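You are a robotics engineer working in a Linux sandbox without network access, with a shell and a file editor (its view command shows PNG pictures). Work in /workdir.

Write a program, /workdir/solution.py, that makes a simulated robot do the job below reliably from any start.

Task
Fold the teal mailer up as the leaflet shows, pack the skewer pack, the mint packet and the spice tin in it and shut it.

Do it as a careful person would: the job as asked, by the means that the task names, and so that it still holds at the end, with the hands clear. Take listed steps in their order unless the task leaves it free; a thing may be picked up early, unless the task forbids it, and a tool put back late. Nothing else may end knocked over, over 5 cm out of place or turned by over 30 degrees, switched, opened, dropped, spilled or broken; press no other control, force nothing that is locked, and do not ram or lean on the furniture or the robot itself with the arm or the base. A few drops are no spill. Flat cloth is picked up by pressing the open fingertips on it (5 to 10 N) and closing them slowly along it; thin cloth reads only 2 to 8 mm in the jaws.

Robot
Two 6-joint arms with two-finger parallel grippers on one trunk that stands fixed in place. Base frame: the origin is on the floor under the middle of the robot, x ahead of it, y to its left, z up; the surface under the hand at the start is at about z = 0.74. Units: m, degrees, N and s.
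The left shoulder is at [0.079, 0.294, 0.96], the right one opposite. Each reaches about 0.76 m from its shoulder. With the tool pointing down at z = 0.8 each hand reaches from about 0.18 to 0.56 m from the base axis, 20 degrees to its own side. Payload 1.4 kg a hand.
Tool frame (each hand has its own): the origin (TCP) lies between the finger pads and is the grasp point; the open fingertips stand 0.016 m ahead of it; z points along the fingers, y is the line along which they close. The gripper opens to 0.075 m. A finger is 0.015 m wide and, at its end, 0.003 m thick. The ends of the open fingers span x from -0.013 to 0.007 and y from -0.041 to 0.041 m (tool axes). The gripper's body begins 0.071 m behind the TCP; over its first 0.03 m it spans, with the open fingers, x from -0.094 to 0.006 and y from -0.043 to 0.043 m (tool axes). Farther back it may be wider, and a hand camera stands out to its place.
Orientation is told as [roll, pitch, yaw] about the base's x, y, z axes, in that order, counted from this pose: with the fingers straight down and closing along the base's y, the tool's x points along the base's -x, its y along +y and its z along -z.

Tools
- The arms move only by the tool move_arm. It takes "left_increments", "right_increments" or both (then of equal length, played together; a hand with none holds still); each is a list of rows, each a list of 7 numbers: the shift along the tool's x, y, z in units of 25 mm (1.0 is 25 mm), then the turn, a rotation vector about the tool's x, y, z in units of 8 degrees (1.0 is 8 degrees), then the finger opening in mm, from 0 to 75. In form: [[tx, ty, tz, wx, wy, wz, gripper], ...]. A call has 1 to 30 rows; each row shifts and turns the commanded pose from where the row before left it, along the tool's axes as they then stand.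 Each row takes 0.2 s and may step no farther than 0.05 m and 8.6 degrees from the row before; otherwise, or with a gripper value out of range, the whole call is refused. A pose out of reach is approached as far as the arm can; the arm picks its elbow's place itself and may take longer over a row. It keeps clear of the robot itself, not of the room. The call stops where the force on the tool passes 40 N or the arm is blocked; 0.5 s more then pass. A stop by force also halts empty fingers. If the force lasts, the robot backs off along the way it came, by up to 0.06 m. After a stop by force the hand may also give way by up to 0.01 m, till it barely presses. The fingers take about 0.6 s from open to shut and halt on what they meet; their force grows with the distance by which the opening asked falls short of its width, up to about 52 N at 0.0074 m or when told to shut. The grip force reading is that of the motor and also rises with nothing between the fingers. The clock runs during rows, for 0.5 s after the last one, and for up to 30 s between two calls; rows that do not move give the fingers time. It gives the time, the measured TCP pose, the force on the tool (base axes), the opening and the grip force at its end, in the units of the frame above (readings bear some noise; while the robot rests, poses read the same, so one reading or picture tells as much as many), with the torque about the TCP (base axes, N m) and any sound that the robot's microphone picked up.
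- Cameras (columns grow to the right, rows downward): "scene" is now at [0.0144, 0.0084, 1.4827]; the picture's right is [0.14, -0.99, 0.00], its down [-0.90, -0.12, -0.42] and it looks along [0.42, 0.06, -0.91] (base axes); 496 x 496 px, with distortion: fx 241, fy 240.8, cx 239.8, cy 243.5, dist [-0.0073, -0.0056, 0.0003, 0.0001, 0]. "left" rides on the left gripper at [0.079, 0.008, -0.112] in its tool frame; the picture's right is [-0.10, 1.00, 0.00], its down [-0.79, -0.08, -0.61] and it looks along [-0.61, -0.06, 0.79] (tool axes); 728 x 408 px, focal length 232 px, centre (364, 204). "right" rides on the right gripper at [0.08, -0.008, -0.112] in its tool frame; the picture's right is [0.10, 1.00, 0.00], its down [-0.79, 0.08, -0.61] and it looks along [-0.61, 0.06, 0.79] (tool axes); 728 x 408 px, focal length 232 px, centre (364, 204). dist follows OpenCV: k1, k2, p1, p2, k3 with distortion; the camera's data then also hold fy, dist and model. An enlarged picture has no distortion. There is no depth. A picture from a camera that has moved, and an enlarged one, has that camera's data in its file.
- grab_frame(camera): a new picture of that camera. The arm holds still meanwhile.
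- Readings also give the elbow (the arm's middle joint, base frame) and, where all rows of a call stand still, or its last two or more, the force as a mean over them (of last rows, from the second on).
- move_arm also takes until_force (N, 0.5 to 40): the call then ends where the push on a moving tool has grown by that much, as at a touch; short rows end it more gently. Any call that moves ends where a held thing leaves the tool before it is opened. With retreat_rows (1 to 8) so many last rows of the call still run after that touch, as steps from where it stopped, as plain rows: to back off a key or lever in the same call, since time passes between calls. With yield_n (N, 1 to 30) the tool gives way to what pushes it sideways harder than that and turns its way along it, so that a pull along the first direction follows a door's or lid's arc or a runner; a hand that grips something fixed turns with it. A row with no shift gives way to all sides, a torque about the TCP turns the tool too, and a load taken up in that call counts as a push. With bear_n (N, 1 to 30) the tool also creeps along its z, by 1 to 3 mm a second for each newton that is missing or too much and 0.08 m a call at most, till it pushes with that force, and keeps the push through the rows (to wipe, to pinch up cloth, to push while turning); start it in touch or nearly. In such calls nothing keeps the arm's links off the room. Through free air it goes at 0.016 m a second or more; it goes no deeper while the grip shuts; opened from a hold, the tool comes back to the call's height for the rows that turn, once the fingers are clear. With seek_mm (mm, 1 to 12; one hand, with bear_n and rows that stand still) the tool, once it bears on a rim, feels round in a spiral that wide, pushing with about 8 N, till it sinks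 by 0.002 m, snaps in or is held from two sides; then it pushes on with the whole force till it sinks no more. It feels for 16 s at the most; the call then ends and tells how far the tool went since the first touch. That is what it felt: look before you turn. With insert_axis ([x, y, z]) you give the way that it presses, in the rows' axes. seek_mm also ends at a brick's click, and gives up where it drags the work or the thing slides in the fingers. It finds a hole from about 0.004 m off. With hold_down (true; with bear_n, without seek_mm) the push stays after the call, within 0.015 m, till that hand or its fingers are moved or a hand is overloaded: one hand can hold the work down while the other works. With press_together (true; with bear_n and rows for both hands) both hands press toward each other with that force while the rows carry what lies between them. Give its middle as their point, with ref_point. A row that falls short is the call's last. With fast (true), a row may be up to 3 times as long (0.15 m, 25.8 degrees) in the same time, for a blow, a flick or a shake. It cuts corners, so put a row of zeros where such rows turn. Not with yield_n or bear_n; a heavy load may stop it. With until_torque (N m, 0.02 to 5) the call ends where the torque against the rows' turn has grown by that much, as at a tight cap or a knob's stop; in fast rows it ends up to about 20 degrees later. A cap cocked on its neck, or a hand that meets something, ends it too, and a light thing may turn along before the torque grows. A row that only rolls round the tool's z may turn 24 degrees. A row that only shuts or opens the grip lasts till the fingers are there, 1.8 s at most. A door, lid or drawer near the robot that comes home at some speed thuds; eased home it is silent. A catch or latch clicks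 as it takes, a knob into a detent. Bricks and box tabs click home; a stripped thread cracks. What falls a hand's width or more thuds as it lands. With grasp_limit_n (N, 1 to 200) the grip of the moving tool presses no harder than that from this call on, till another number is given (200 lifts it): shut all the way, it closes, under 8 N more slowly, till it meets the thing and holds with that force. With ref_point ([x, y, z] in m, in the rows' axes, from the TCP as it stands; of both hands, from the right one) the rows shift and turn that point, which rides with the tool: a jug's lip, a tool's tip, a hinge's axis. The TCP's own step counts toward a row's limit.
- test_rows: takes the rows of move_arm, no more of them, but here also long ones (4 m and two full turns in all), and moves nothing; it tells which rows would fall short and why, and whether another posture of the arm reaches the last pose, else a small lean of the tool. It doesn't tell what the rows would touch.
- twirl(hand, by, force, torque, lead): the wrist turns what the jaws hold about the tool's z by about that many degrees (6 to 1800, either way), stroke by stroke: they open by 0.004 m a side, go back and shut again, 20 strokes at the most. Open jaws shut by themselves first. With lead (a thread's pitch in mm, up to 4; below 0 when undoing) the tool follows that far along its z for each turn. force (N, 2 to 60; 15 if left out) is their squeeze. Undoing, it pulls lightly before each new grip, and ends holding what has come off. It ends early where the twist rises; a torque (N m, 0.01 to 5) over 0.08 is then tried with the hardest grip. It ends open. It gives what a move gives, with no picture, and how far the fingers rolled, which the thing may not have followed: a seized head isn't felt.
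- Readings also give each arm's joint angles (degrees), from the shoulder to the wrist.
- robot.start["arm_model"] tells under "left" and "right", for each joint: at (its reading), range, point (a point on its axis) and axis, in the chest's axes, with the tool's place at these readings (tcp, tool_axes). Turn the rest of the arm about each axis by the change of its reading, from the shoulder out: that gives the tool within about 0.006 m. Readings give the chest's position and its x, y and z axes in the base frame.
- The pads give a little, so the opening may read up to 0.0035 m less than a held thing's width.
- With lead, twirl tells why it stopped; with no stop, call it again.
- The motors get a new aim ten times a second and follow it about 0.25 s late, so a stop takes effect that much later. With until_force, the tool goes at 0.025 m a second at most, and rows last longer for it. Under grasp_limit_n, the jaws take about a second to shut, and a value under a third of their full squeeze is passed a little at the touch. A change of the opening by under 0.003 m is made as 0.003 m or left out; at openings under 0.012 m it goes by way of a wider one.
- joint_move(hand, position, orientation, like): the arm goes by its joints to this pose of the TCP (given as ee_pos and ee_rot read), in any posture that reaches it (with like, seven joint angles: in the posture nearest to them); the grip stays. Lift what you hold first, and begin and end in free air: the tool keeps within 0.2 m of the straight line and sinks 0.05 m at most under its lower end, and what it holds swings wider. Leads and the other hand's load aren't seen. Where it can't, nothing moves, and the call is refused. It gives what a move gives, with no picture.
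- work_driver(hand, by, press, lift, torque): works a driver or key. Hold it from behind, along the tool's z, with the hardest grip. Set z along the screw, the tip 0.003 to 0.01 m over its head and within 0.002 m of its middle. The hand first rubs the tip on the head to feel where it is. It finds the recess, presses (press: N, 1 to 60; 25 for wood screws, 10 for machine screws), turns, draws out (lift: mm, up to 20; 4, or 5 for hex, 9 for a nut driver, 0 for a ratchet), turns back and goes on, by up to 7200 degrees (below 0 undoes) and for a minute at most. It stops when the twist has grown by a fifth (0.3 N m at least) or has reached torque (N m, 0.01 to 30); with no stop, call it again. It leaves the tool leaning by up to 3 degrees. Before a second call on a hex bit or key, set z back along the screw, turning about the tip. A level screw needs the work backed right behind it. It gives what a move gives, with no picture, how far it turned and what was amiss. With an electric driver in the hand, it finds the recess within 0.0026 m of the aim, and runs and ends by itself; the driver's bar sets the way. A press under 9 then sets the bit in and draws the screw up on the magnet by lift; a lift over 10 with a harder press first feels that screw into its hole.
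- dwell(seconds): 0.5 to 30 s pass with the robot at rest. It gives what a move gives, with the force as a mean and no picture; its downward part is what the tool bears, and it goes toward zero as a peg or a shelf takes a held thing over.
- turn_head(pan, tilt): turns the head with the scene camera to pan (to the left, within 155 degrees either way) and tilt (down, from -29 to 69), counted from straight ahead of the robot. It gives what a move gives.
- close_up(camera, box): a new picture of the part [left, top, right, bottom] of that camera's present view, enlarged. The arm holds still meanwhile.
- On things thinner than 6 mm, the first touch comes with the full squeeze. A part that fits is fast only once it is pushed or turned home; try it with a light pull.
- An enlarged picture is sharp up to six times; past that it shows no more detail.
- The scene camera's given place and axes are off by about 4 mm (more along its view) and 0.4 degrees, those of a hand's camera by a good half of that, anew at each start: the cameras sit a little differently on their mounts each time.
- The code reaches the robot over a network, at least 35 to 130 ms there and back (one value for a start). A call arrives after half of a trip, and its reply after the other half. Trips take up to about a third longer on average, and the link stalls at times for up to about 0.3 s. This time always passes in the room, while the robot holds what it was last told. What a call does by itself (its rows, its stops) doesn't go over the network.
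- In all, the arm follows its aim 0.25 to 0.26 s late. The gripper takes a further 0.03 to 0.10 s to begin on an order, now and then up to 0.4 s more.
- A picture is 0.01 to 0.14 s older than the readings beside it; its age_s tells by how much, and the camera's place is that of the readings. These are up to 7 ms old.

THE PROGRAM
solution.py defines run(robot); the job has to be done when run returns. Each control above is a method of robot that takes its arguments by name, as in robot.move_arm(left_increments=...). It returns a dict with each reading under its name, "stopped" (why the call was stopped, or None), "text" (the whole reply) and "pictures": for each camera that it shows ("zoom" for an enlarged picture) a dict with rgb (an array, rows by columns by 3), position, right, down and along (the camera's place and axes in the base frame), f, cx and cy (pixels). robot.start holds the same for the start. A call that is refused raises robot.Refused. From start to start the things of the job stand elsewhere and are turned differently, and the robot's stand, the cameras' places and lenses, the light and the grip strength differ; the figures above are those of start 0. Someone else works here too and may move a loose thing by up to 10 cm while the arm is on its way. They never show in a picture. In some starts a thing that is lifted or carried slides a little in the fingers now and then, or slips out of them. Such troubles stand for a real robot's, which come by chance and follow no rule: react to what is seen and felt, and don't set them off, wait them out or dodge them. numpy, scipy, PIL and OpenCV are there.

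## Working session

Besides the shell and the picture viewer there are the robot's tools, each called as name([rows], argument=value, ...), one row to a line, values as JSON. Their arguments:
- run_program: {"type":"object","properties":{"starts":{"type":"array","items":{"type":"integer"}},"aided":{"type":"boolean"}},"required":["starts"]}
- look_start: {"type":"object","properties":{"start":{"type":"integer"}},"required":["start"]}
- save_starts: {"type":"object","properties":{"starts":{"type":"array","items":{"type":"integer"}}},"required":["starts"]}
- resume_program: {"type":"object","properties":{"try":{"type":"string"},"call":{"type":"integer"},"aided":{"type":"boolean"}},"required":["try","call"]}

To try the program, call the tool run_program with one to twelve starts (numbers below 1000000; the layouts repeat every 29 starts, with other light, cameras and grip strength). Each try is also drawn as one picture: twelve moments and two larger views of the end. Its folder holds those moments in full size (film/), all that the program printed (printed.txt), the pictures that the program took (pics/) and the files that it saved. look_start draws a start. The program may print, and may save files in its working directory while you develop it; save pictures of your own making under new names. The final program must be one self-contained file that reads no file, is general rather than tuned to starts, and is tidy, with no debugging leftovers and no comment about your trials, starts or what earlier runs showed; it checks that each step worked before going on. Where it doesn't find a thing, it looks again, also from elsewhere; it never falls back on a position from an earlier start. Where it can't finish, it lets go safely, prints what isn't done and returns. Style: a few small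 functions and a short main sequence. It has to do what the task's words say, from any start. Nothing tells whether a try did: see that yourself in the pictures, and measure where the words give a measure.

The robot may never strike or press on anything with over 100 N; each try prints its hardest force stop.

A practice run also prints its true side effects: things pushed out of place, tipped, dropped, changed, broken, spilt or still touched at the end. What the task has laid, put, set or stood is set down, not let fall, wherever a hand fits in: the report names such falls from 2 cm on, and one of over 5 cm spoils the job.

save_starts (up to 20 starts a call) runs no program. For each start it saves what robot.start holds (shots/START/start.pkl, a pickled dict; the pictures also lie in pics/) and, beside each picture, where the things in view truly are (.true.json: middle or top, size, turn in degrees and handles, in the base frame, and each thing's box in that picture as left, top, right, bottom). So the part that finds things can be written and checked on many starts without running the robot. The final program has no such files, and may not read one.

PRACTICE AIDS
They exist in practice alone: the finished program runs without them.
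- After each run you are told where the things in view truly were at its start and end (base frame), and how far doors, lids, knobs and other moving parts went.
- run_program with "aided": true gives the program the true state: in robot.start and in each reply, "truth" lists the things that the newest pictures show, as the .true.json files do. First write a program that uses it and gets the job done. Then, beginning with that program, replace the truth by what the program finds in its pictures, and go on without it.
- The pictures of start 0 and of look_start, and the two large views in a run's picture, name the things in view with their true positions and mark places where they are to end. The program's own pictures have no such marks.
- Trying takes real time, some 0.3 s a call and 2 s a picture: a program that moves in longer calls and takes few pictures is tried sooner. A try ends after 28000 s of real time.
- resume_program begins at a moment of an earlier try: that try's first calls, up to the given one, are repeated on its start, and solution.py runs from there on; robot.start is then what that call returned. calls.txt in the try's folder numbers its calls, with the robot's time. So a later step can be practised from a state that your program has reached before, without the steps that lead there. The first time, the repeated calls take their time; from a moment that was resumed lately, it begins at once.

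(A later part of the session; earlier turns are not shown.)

```bash
cd /workdir; cat src/8_pack.py src/9_run.py
```

```text
# ---------------------------------------------------------------- packing and shutting

def gripping(point, heading, cant=0):
    """The pose that holds a flat thing by its long sides, canted about its length."""
    point = np.asarray(point, float)
    return hinged(point, np.radians(cant) * level(heading)) @ tool(point, *leaning(heading, 20, 0))


def bed_of(name):
    """The height in the mailer of what one of the goods is laid on."""
    return CARD + sum(GOODS[other][2] for other in list(GOODS)[:list(GOODS).index(name)])


def over_bed(job, arm, name, u, v, height):
    """The grip on one of the goods over the mailer, canted so that the wrist clears the lid."""
    return gripping(job.box.point((u, v, bed_of(name) + 5 + height)), job.box.place[2] - 81 * arm.side, 8 * arm.side)


def take(arm, name, pose, width):
    """Come down on one of the goods and grip it lightly."""
    arm.reach(shifted(pose, 22 * UP), width=width)
    arm.reach(pose, step=6)
    arm.grip(0, 20)
    arm.fetched = pose
    expect(abs(arm.opening - GOODS[name][1]) < 5, f'the fingers missed the {name}')


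def set_down(job, arm, name):
    """Lower a carried thing onto its bed in the mailer, let go and take the hand out."""
    above, v = 96 - bed_of(name), -3.5 * arm.side  # a thing comes to lie a little toward the arm
    arm.reach(over_bed(job, arm, name, 0, v, 10), step=10)
    expect(abs(arm.opening - GOODS[name][1]) < 5, f'the {name} has slipped')
    arm.go(over_bed(job, arm, name, 0, v, -1), push=-UP, step=3)
    arm.fetched = None
    arm.grip(GOODS[name][1] + 9)
    arm.go(over_bed(job, arm, name, 0, v, above), over_bed(job, arm, name, -15, 230 * arm.side, above + 20), step=25)
    job.stand_back()


def lies_in_box(job, name):
    """The (u, v) and the heading with which one of the goods lies in the mailer, or None."""
    box = job.look()
    for place in find_good(job.zoom(box.corners('base'), 12), name, bed_of(name)):
        spot = box.local([*place[:2], TABLE])[:2]
        if (np.abs(spot) < [45, 70]).all():
            return np.array([*spot, place[2] - box.place[2]])


def off_grip(job, arm, name):
    """How much farther a carried thing's leading end stands out of the grip than half its length."""
    length, width, thickness = GOODS[name]
    top = np.array(list(product(range(length), range(-width // 2, width // 2, 4), [thickness - 5])))
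    points = carry(placed(carry(arm.pose, TIP), bearing(arm.pose[:3, 2])), top)
    view = job.zoom(points, 25)
    return max(top[sample(patches_of(view, name), view.pixels(points)) > 0.5, 0], default=length / 2) - length / 2


def fetch(job, name):
    """Carry one of the goods low over the table, then over a side wall into the mailer."""
    arm = park(job, name, stencil([job.box.point([(-150, -180, 0), (-150, 180, 0), (150, 180, 0), (150, -180, 0)])]))
    place, above = job.goods[name], 96 - bed_of(name)
    natural = outward(arm, place)[1] - 15 * arm.side
    start = np.array([*place[:2], TABLE + 5, natural + wrapped(place[2] - natural, 180)])
    end = np.array([*job.box.point((-15, 225 * arm.side, 42)), job.box.place[2] - 81 * arm.side])
    pick, arm.width = gripping(start[:3], start[3]), 75
    arm.play(arm.swing(arm.solve(shifted(pick, 80 * UP), NEUTRAL)))
    take(arm, name, pick, 75)
    arm.go(*(gripping(row[:3], row[3]) for row in np.linspace(start + [0, 0, 34, 0], end, 4)), step=25, turn=6)
    expect(abs(arm.opening - GOODS[name][1]) < 5 and abs(off_grip(job, arm, name)) < 14, f'the {name} has slipped')
    job.look()
    way = [over_bed(job, arm, name, u, v * arm.side, above) for u, v in ((-15, 205), (-8, 60), (0, 0))]
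    arm.go(*way, step=25, turn=6)
    set_down(job, arm, name)


def regrasp(job, name, spot):
    """Take one of the goods up in the mailer, with the hand that it is turned for, and lay it in the middle."""
    arm = min(job.arms, key=lambda arm: abs(wrapped(spot[2] + 81 * arm.side, 180)))
    turn = np.radians(np.clip(wrapped(spot[2] + 81 * arm.side, 180), -12, 12))
    pose, arm.width = over_bed(job, arm, name, *spot[:2], 1), min(GOODS[name][1] + 26, 73)
    arm.play(arm.swing(arm.solve(over_bed(job, arm, name, -15, 230 * arm.side, 110), NEUTRAL)))
    arm.go(over_bed(job, arm, name, *spot[:2], 96 - bed_of(name)))
    take(arm, name, hinged(carry(pose, TIP), turn * UP) @ pose, arm.width)
    set_down(job, arm, name)


def pack(job, name):
    """Lay one of the goods lengthwise in the middle of the mailer, on those before it."""
    job.stand_back()
    spot = lies_in_box(job, name)
    if (np.abs(job.box.place - HOME) > [25, 40, 8]).any():
        centre(job)
    if spot is None:
        fetch(job, name)
    else:
        regrasp(job, name, spot)


def check_packed(job, name):
    spot = lies_in_box(job, name)
    expect(spot is not None, f'the {name} is not in the mailer')
    job.goods.pop(name, None)
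    job.unpacked = [other for other in job.unpacked if other != name]
    leeway = 12, min(85 - GOODS[name][0] / 2, 20)  # the lid's wings have to pass its ends
    expect((np.abs(spot[:2]) < leeway).all(), f'the {name} does not lie in the middle')


def hold_down(job):
    """Bear on the top of the left wall with two fingertips, clear of the lid's way at first."""
    pose = job.box.hand((-29, 101, 73), (-90, 48, 180), TIP + [-7, 0, 0])
    job.left.go(shifted(drawn_back(pose, 80), 20 * UP), width=40)
    job.left.press(pose, 11)


def let_up(job):
    job.left.ease()
    job.left.go(*(shifted(job.left.goal, job.box.way(way)) for way in ([0, 8, 14], [0, 90, 75])), step=20)


def tuck_grip(box, side):
    return box.pinching('tuck', (294, 62 * side), -108 * side, -side)


def take_tuck(job, arm):
    pose = tuck_grip(job.box, arm.side)
    arm.go(drawn_back(pose, 75), width=32)
    arm.reach(drawn_back(pose, 40), pose, step=15)
    arm.pinch('tuck flap')


def fold_tuck(job):
    """Pinch the tuck flap and bend it over, while the other hand holds the mailer down."""
    get_ready(job)
    hold_down(job)
    box, arm = job.look({'lid': 4, 'tuck': 4}), job.right

    def aim(tuck, lid, back, down):
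        return tuck_grip(box.bent({'tuck': tuck, 'lid': lid}), arm.side), 0, box.way([back, 0, -down])

    take_tuck(job, arm)
    start, over = box.angles['tuck'], (124, -20, 1, 5)
    arm.follow([(start, box.angles['lid'], 0, 0), (start + 30, 0, 1, 2), over], aim, [5, 3, 2, 2], burst=6)
    job.wait(6)
    arm.follow([over, (66, 1, 0, 0)], aim, 6)
    arm.let_go(80, 32)
    let_up(job)
    job.stand_by()


def check_tuck(job):
    box = job.guess({'tuck': 14, 'lid': 4}, [(70,), (40,), (10,)])
    expect(box.angles['tuck'] > 58, 'the tuck flap has not stayed bent')


WING = [(-10, 188, -80, 62, -90, 0), (15, 188, -77, 61, -92, 3), (90, 188, -68, 60, -100, 4),
        (130, 188, -55, 58, -110, 3)]


def wing_angle(job, side):
    return job.guess({('wing', side): 14, 'lid': 4}, [(90,), (50,), (10,)]).angles['wing', side]


def fold_wing(job, side):
    """A wing has to stand nearly square to pass between the wall and the goods, so it is bent further by steps."""
    arm, holder = job.hands(side)
    get_ready(job)
    take_tuck(job, holder)
    holder.play(holder.stay(-6 * UP))
    job.look()
    furthest = 147
    for _ in range(3):
        push_flap(job, arm, ('wing', side), 134, [*WING, (furthest, 188, -47, 60, -110, 3)])
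        short = 89 - wing_angle(job, side)
        if not 3 < short < 15:
            break
        furthest += 1.5 * short
    holder.let_go(80, 32)


def check_wing(job, side):
    expect(wing_angle(job, side) > 83, 'a wing has not stayed in')


def track_front_wall(job):
    """A pull on the lid can drag the mailer along. The hand hides most of it, but the front wall shows how far."""
    view, box = job.close_view(), job.box.bent({'lid': 50, 'tuck': 132})
    fits = [fit_mailer(view, box.moved(box.place - [back, 0, 0]), {}) for back in (0, 8, 16)]
    likely = [fit for fit in fits if (np.abs(fit.place - box.place) < [26, 14, 6]).all()]
    job.box = max([box, *likely], key=partial(explained, view))


def lead_tuck_in(job, arm):
    """Squeeze the lid and its tuck flap to a wedge between the fingers, and lead it in behind the front wall."""
    def aim(lid, tuck, tilt, width, back, down):
        point = job.box.local(job.box.bent({'lid': lid, 'tuck': tuck}).point((294, -15, 0), 'tuck'))
        return job.box.hand(point, (0, tilt, -90), finger(width / 2)), width, job.box.way([back, 0, -down])

    hold_down(job)
    lid, tuck = job.look().angles['lid'], job.box.angles['tuck']
    first, bent = (lid - 4, tuck - 4, max(10, 46 - lid), 60, 0, 0), (np.clip(lid, 16, 40), 124, 10, 54, 2, 3.5)
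    wedge, above = (max(bent[0] + 2, 32), 126, 14, 35, 0.5, 2), (58, 121, 34, 36, 0, 2)
    start = aim(*first)[0]
    arm.go(shifted(start, job.box.way([-30, -150, 30])), shifted(start, job.box.way([-20, 0, 30])), width=60)
    arm.reach(start)
    arm.glide([first, (np.clip(lid, 10, 45), 102, 28, 60, 1, 3), bent], aim)
    arm.insist(2, 0.7)
    arm.glide([bent, (bent[0] + 2, 126, 10, 35, 0.5, 2), wedge], aim)
    let_up(job)
    arm.glide([wedge, (45, 126, 25, 35, 0, 2), above], aim)
    track_front_wall(job)
    arm.glide([above, (68, 114, 37, 39, 0, 2)], aim)
    arm.insist(1, 0.7)


def shut_lid(job):
    """Once the tuck flap is in, one finger presses the lid home while the other opens clear of the front wall."""
    get_ready(job)
    arm = job.right

    def on_lid(lid, width):
        point = job.box.local(job.box.bent({'lid': lid}).point((226, -8, 0), 'lid'))
        return job.box.hand(point, (0, 15, -90), finger(-width / 2))

    if job.look().angles['lid'] < 66:
        lead_tuck_in(job, arm)
    else:
        arm.go(shifted(on_lid(60, 48), job.box.way([0, -150, 30])), on_lid(60, 48), width=48)
    for lid, width, force in ((76, 46, 2), (78, 60, 2), (80, 74, 3), (88, 74, 4), (90, 74, 8), (90, 74, 14)):
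        arm.go(on_lid(lid, width), width=width, push=-force * UP, step=4)
    job.wait(10)
    arm.ease()
    arm.go(*(shifted(arm.goal, job.box.way(way)) for way in ([0, 0, 60], [-20, 0, 150], [-20, -150, 150])))


def lid_from_the_side(view, box):
    """The mailer with its lid at the angle that best fits the teal that shows above the right wall."""
    points = box.point(list(product(range(-45, 20, 8), [-92], range(72, 170, 2))))
    teal, eye = sample(view.teal, view.pixels(points)) > 0.5, view.camera[:3, 3]
    trials = [box.bent({'lid': angle}) for angle in range(92)]
    return max(trials, key=lambda trial: (np.isfinite(trial.first_hit(eye, points)) == teal).sum())


def check_lid(job):
    """From above, a lid ajar looks much like a shut one, so a hand's camera looks at it from the side."""
    job.stand_back()
    job.guess({'lid': 8, 'tuck': 8}, [(90, 88), (55, 70), (30, 85)])
    job.stand_by()
    job.right.reach(job.box.hand((-20, -190, 80), (80, 57, 0)), width=75)
    job.box = lid_from_the_side(job.from_hand(job.right), job.box)
    job.stand_by()
    job.stand_back()
    box = job.guess({'tuck': 8, 'lid': 1}, [(90,), (65,)])
    expect(box.angles['lid'] > 86 and box.angles['tuck'] > 78, 'the lid is not shut')


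# ---------------------------------------------------------------- the job

def for_both_sides(what, act, check):
    return [(what.format(word), partial(act, side=side), partial(check, side=side))
            for word, side in (('left', 1), ('right', -1))]


STEPS = [('find the blank', survey, None),
         ('calibrate the arms', calibrate_arms, None),
         ('make room', make_room, None),
         ('fold the front wall', fold_front_wall, check_front_wall),
         ('fold the back wall', fold_back_wall, check_back_wall),
         ('centre the mailer', centre, None),
         *for_both_sides('fold the {} ears', fold_ears, check_ears),
         ('square the walls up', square_up, check_square),
         *for_both_sides('lock the {} wall', fold_side_wall, check_side_wall),
         *((f'pack the {name}', partial(pack, name=name), partial(check_packed, name=name)) for name in GOODS),
         ('fold the tuck flap', fold_tuck, check_tuck),
         *for_both_sides('fold the {} wing', fold_wing, check_wing),
         ('shut the lid', shut_lid, check_lid)]
TRIES = 5


def put_back(arm):
    """Set what a hand still carries down where it was taken."""
    pose, arm.fetched = arm.fetched, None
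    if pose is not None and arm.opening > 20:
        arm.go(*(shifted(stage, (TABLE + 120 - stage[2, 3]) * UP) for stage in (arm.goal, pose)), step=25, turn=6)
        arm.press(pose, 1)


def retreat(job):
    """Let go of whatever the hands touch and take them away, last the one that holds the mailer down."""
    for arm in sorted(job.arms, key=lambda arm: -arm.push[2] * (arm.width == 0)):
        with suppress(Trouble):
            put_back(arm)
        with suppress(Trouble):
            arm.ease()
            for _ in range(2):
                arm.grip(min(75, 3 * arm.opening + 14))
                arm.go(drawn_back(arm.goal, 35), step=20)
        with suppress(Trouble):
            while arm.goal[2, 3] < TABLE + 200:
                arm.lift(50)
    with suppress(Trouble):
        job.stand_back()


def attempt(job, action):
    """Do an action; where it fails, or a picture gives nothing to reckon with, say why and take the hands away."""
    try:
        action(job)
        return True
    except (Trouble, ValueError, cv2.error) as trouble:
        print(trouble)
        retreat(job)
        return False


def carry_out(job, act, check):
    """Try a step until it is done. Where it has a check, that alone tells, and what it sees guides the next try."""
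    for job.tries in range(TRIES):
        acted = attempt(job, act)
        if attempt(job, check) if check else acted:
            return True
    return False


def run(robot):
    job = Job(robot)
    for number, (_, act, check) in enumerate(STEPS):
        if not carry_out(job, act, check):
            print('Not done:', ', '.join(step[0] for step in STEPS[number:]))
            return
    print('The mailer is folded, packed and shut.')
```

```bash
cd /workdir; cat src/5_job.py; sed -n 1,30p src/1_geometry.py
```

```text
# ---------------------------------------------------------------- looking

LOOKS = [((300, 170, 200), (-20, 5, 0)), ((420, 150, 140), (-60, 25, 30)), ((410, 150, 140), (-90, 15, 0)),
         ((450, 220, 140), (0, 35, 0)), ((500, 150, 140), (-45, 45, -60)), ((420, 190, 140), (-65, 50, -90)),
         ((340, 150, 140), (-85, 50, -60)), ((430, 240, 110), (-90, 8, -90)), ((320, 190, 160), (-20, 15, -70)),
         ((330, 200, 140), (-40, 10, 75)), ((540, 200, 150), (-30, 40, 0)), ((480, 130, 110), (-80, 44, -20))]


class Job(Rig):
    """The rig, and what it has last seen of the table, the mailer and the goods."""

    def __init__(self, robot):
        super().__init__(robot)
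        self.box, self.goods, self.unpacked = None, {}, list(GOODS)
        self.tries = 0  # the failed tries at the present step
        self.scene, self.eye, self.table, self.edge = None, None, None, None

    def picture(self, camera):
        return View(self.call('grab_frame', camera=camera)['pictures'][camera])

    def zoom(self, points, margin):
        """A close-up of the scene round some points, with a margin in pixels."""
        pixels = self.scene.pixels(np.reshape(points, (-1, 3)))
        window = np.clip([pixels.min(0) - margin, pixels.max(0) + margin], 0, self.scene.size).astype(int)
        view = View(self.call('close_up', camera='scene', box=window.ravel().tolist())['pictures']['zoom'])
        view.camera = view.camera @ self.eye
        return view

    def overview(self):
        return self.zoom([(x, y, TABLE) for x in (200, 800) for y in (-620, 620)], 0)

    def close_view(self):
        return self.zoom(np.vstack([self.box.corners(name) for name in PANELS]), 15)

    def look(self, loose=(), guesses=({},)):
        """Find the mailer anew. Panels may be `loose` by so many degrees about the best of the guessed angles."""
        loose = {**{name: 2 for name, angle in self.box.angles.items() if angle}, **dict(loose)}
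        known = self.box
        for attempt in range(4):
            view, before = self.overview() if attempt == 2 else self.close_view(), self.box
            turns = range(-30, 31, 6) if attempt < 2 else range(-60, 61, 6)
            fits = [find_mailer(view, before.bent(guess), loose, turns) for guess in guesses]
            self.box = max(fits, key=partial(likeness, view))
            if np.linalg.norm(self.box.place[:2] - before.place[:2]) < 30 and share_seen(view, self.box) > 0.35:
                return self.box
        self.box = known
        raise Trouble('the mailer is not to be made out')

    def guess(self, loose, states):
        """Look, trying rows of angles for the loose panels."""
        return self.look(loose, [dict(zip(loose, state)) for state in states])

    def stand_back(self):
        """Swing both arms out of the scene camera's sight."""
        self.play({arm: arm.swing(np.radians([-68, 5, 100, 75, 90, 0])) for arm in self.arms})

    def waiting_pose(self, arm):
        return self.box.hand((-40, 215 * arm.side, 140), sided(arm.side, -60, 42, -75))

    def stand_by(self):
        """Both hands to their waiting poses beside the mailer."""
        self.play({arm: arm.route(self.waiting_pose(arm), width=0) for arm in self.arms})

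    def find(self, name):
        """Where one of the goods lies on the table: seen close, else in the whole scene, else by a hand's camera."""
        def views():
            if name in self.goods:
                yield self.zoom([*self.goods[name][:2], TABLE], 50)
            yield self.overview()
            self.stand_back()
            yield self.overview()
            for arm in self.arms:
                arm.go(tool(np.array([330, 380 * arm.side, 960]), *leaning(0, 0, 0)))
                yield self.from_hand(arm)
                self.stand_back()

        table = cv2.dilate(np.uint8(self.table), np.ones((21, 21)))
        for view in views():
            for place in find_good(view, name):
                if (table & stencil([outline_of(name, place)])).any():
                    self.goods[name] = place
                    return place
        self.goods.pop(name, None)
        raise Trouble(f'the {name} is not to be found')

    def from_hand(self, arm):
        self.wait(0.5)
        view = self.picture(arm.name)
        view.camera = arm.pose @ arm.mount
        return view


def find_blank(job):
    """Turn the head until the flat blank is in sight."""
    for pan in (0, 25, -25):
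        job.call('turn_head', pan=pan, tilt=61)
        job.stand_back()
        job.scene, job.eye = job.picture('scene'), np.eye(4)
        job.box = find_mailer(job.overview(), Mailer([450, 0, 0]), {}, range(0, 360, 6))
        with suppress(Trouble):
            return job.look()
    raise Trouble('the blank is not to be found')


def survey(job):
    """Find the flat blank and the table, and with the blank's known size the scene camera's true distance."""
    find_blank(job)
    view = job.close_view()
    given = view.camera

    def state(numbers):
        view.camera = given @ nudge([0, 0, numbers[3], 0, 0, 0])
        return job.box.moved(numbers[:3])

    numbers = align(view, state, [*job.box.place, 0], [5, 5, 1, 6], (3, 2, 2))[0]
    job.box, job.eye = state(numbers), np.linalg.inv(given) @ view.camera
    job.table, job.edge = table_top(job.overview(), job.box)


def calibrate_arms(job):
    """Look at the blank with both hands' cameras from many poses, to learn where the hands truly are."""
    box, shots = job.look(), {arm: [] for arm in job.arms}
    for (x, y, height), lean in LOOKS:
        poses = [tool(np.array([x, side * y, TABLE + height]), *leaning(*sided(side, *lean))) for side in (1, -1)]
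        job.play({arm: arm.route(pose, width=75) for arm, pose in zip(job.arms, poses)})
        job.wait(1)
        for arm in job.arms:
            shots[arm].append((arm.joints, job.picture(arm.name)))
    job.stand_back()
    expect(np.abs(job.look().place - box.place).max() < 2, 'the blank has been moved')
    for arm in job.arms:
        calibrate(arm, box, shots[arm])
"""Folds the teal mailer, packs the three goods in it and shuts it.

Lengths are in mm, forces in N, angles in degrees (joints and rotation vectors in radians). Poses are 4 x 4 matrices
in the base frame. The mailer's own axes, from the middle of its base: u toward the lid, v to the left, h up.
"""
import re
from contextlib import suppress
from functools import partial
from itertools import product

import cv2
import numpy as np
from scipy.ndimage import binary_fill_holes
from scipy.optimize import least_squares
from scipy.spatial import cKDTree
from scipy.spatial.transform import Rotation

TABLE = 740.0
UP = np.array([0.0, 0.0, 1.0])
NONE = np.zeros(3)
TIP = np.array([0.0, 0.0, 16.0])


class Trouble(Exception):
    """A move or a check has failed."""


def expect(condition, complaint):
    if not condition:
        raise Trouble(complaint)
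```

```bash
cd /workdir; timeout 500 bash -c 'while pgrep -f parksim.py >/dev/null; do sleep 5; done' ; cat /tmp/ps.txt
```

```text
4 9 {'slides': 2, 'card': np.int64(26)}
25 9 {'slides': 3, 'far': 30}
4 10 {'slides': 3, 'card': np.int64(51)}
14 10 {'slides': 8, 'room': np.int64(14)}
19 10 {'slides': 3, 'card': np.int64(19)}
4 4 {'slides': 3, 'card': np.int64(12)}
19 4 {'slides': 3, 'card': np.int64(16), 'far': 1}
0 5 {'slides': 3, 'card': np.int64(54)}
14 5 {'slides': 7, 'far': 1}
29 layouts; slides a run 3.1
```

```bash
cd /workdir; cat m.sh c.sh; time ./m.sh 3 2>&1 | tail -40
```

```text
#!/bin/bash
# [PLACE='[420,0,0]'] [ONLY=1] ./m.sh [start] : dry run of src on the mock
cd /workdir; cat src/*.py > /tmp/mock_solution.py; python3 dev/mock2.py "$@" 2>&1 | tail -${T:-40} | cut -c1-200
#!/bin/bash
# [CK=runs/X/ck_N.pkl] [STOP=n] ./c.sh [extra.py] : build solution.py with the dev hooks
cd /workdir; cat src/*.py dev/hooks.py "$@" > solution.py
[ -n "$STOP" ] && echo "STOP = $STOP" >> solution.py
if [ -n "$CK" ]; then python3 - <<P
import pickle,os,zlib,base64
raw=open('$CK','rb').read(); open('solution.py','a').write(f"CK = '{base64.b64encode(zlib.compress(raw)).decode()}'\n")
t=pickle.loads(raw)['t']; d=os.path.dirname('$CK')
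L=[l.split() for l in open(d+'/calls.txt')]; print('RESUME',os.path.basename(d),[(l[0],l[3][:9]) for l in L if l[0].isdigit() and abs(float(l[1])-t)<0.06])
P
fi
python3 -m py_compile solution.py
3 edge 272 at [425.   0.   4.] skew>[ 460. -430.] spic>[445. 505.] s22/323/452
The mailer is folded, packed and shut.
fold_front_wall TRUNK CMD 19 right at 1240
fold_front_wall leaned 15 right[ 16.  80.  43.  85.  29. -56.] at 1248,1250
pin hit front 0 right body 80 at 1166<fold_back_wall:1266
fold_back_wall ELBOW 19 left at 1295
push_flap arms 14 body-cam at 1322<push_ears:1341,1323<push_ears:1341
glide arms 11 l3-l3 at 329
press_home arms 18 l3-l3 at 1474
press_home hit ('inner', 1) 1 left body 90 at 1474
press_home hit ('outer', 1) 2 left body 90 at 1474
press_home hit ('top', 1) 3 left body 90 at 1474
fold_side_wall hit ('outer', 1) 2 left body 90 at 1510
fold_side_wall hit ('top', 1) 3 left body 90 at 1510
press_home hit ('inner', -1) 1 right body 90 at 1474
press_home hit ('outer', -1) 2 right body 90 at 1474
press_home hit ('top', -1) 3 right body 90 at 1474
fold_side_wall hit ('outer', -1) 2 right body 90 at 1510
fold_side_wall hit ('top', -1) 3 right body 90 at 1510
mock ok 897 s
real	0m23.216s
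user	0m23.222s
sys	0m0.092s
```

```bash
cd /workdir; cat src/*.py > solution.py; python3 -m py_compile solution.py; rm -rf src_113; cp -r src src_113; cp solution.py solution_113.txt; md5sum solution.py; grep -n "open(\|pickle\|truth\|imwrite" solution.py
```

```text
f77113fa81dd1760b104d4eabfcdadd4  solution.py
```

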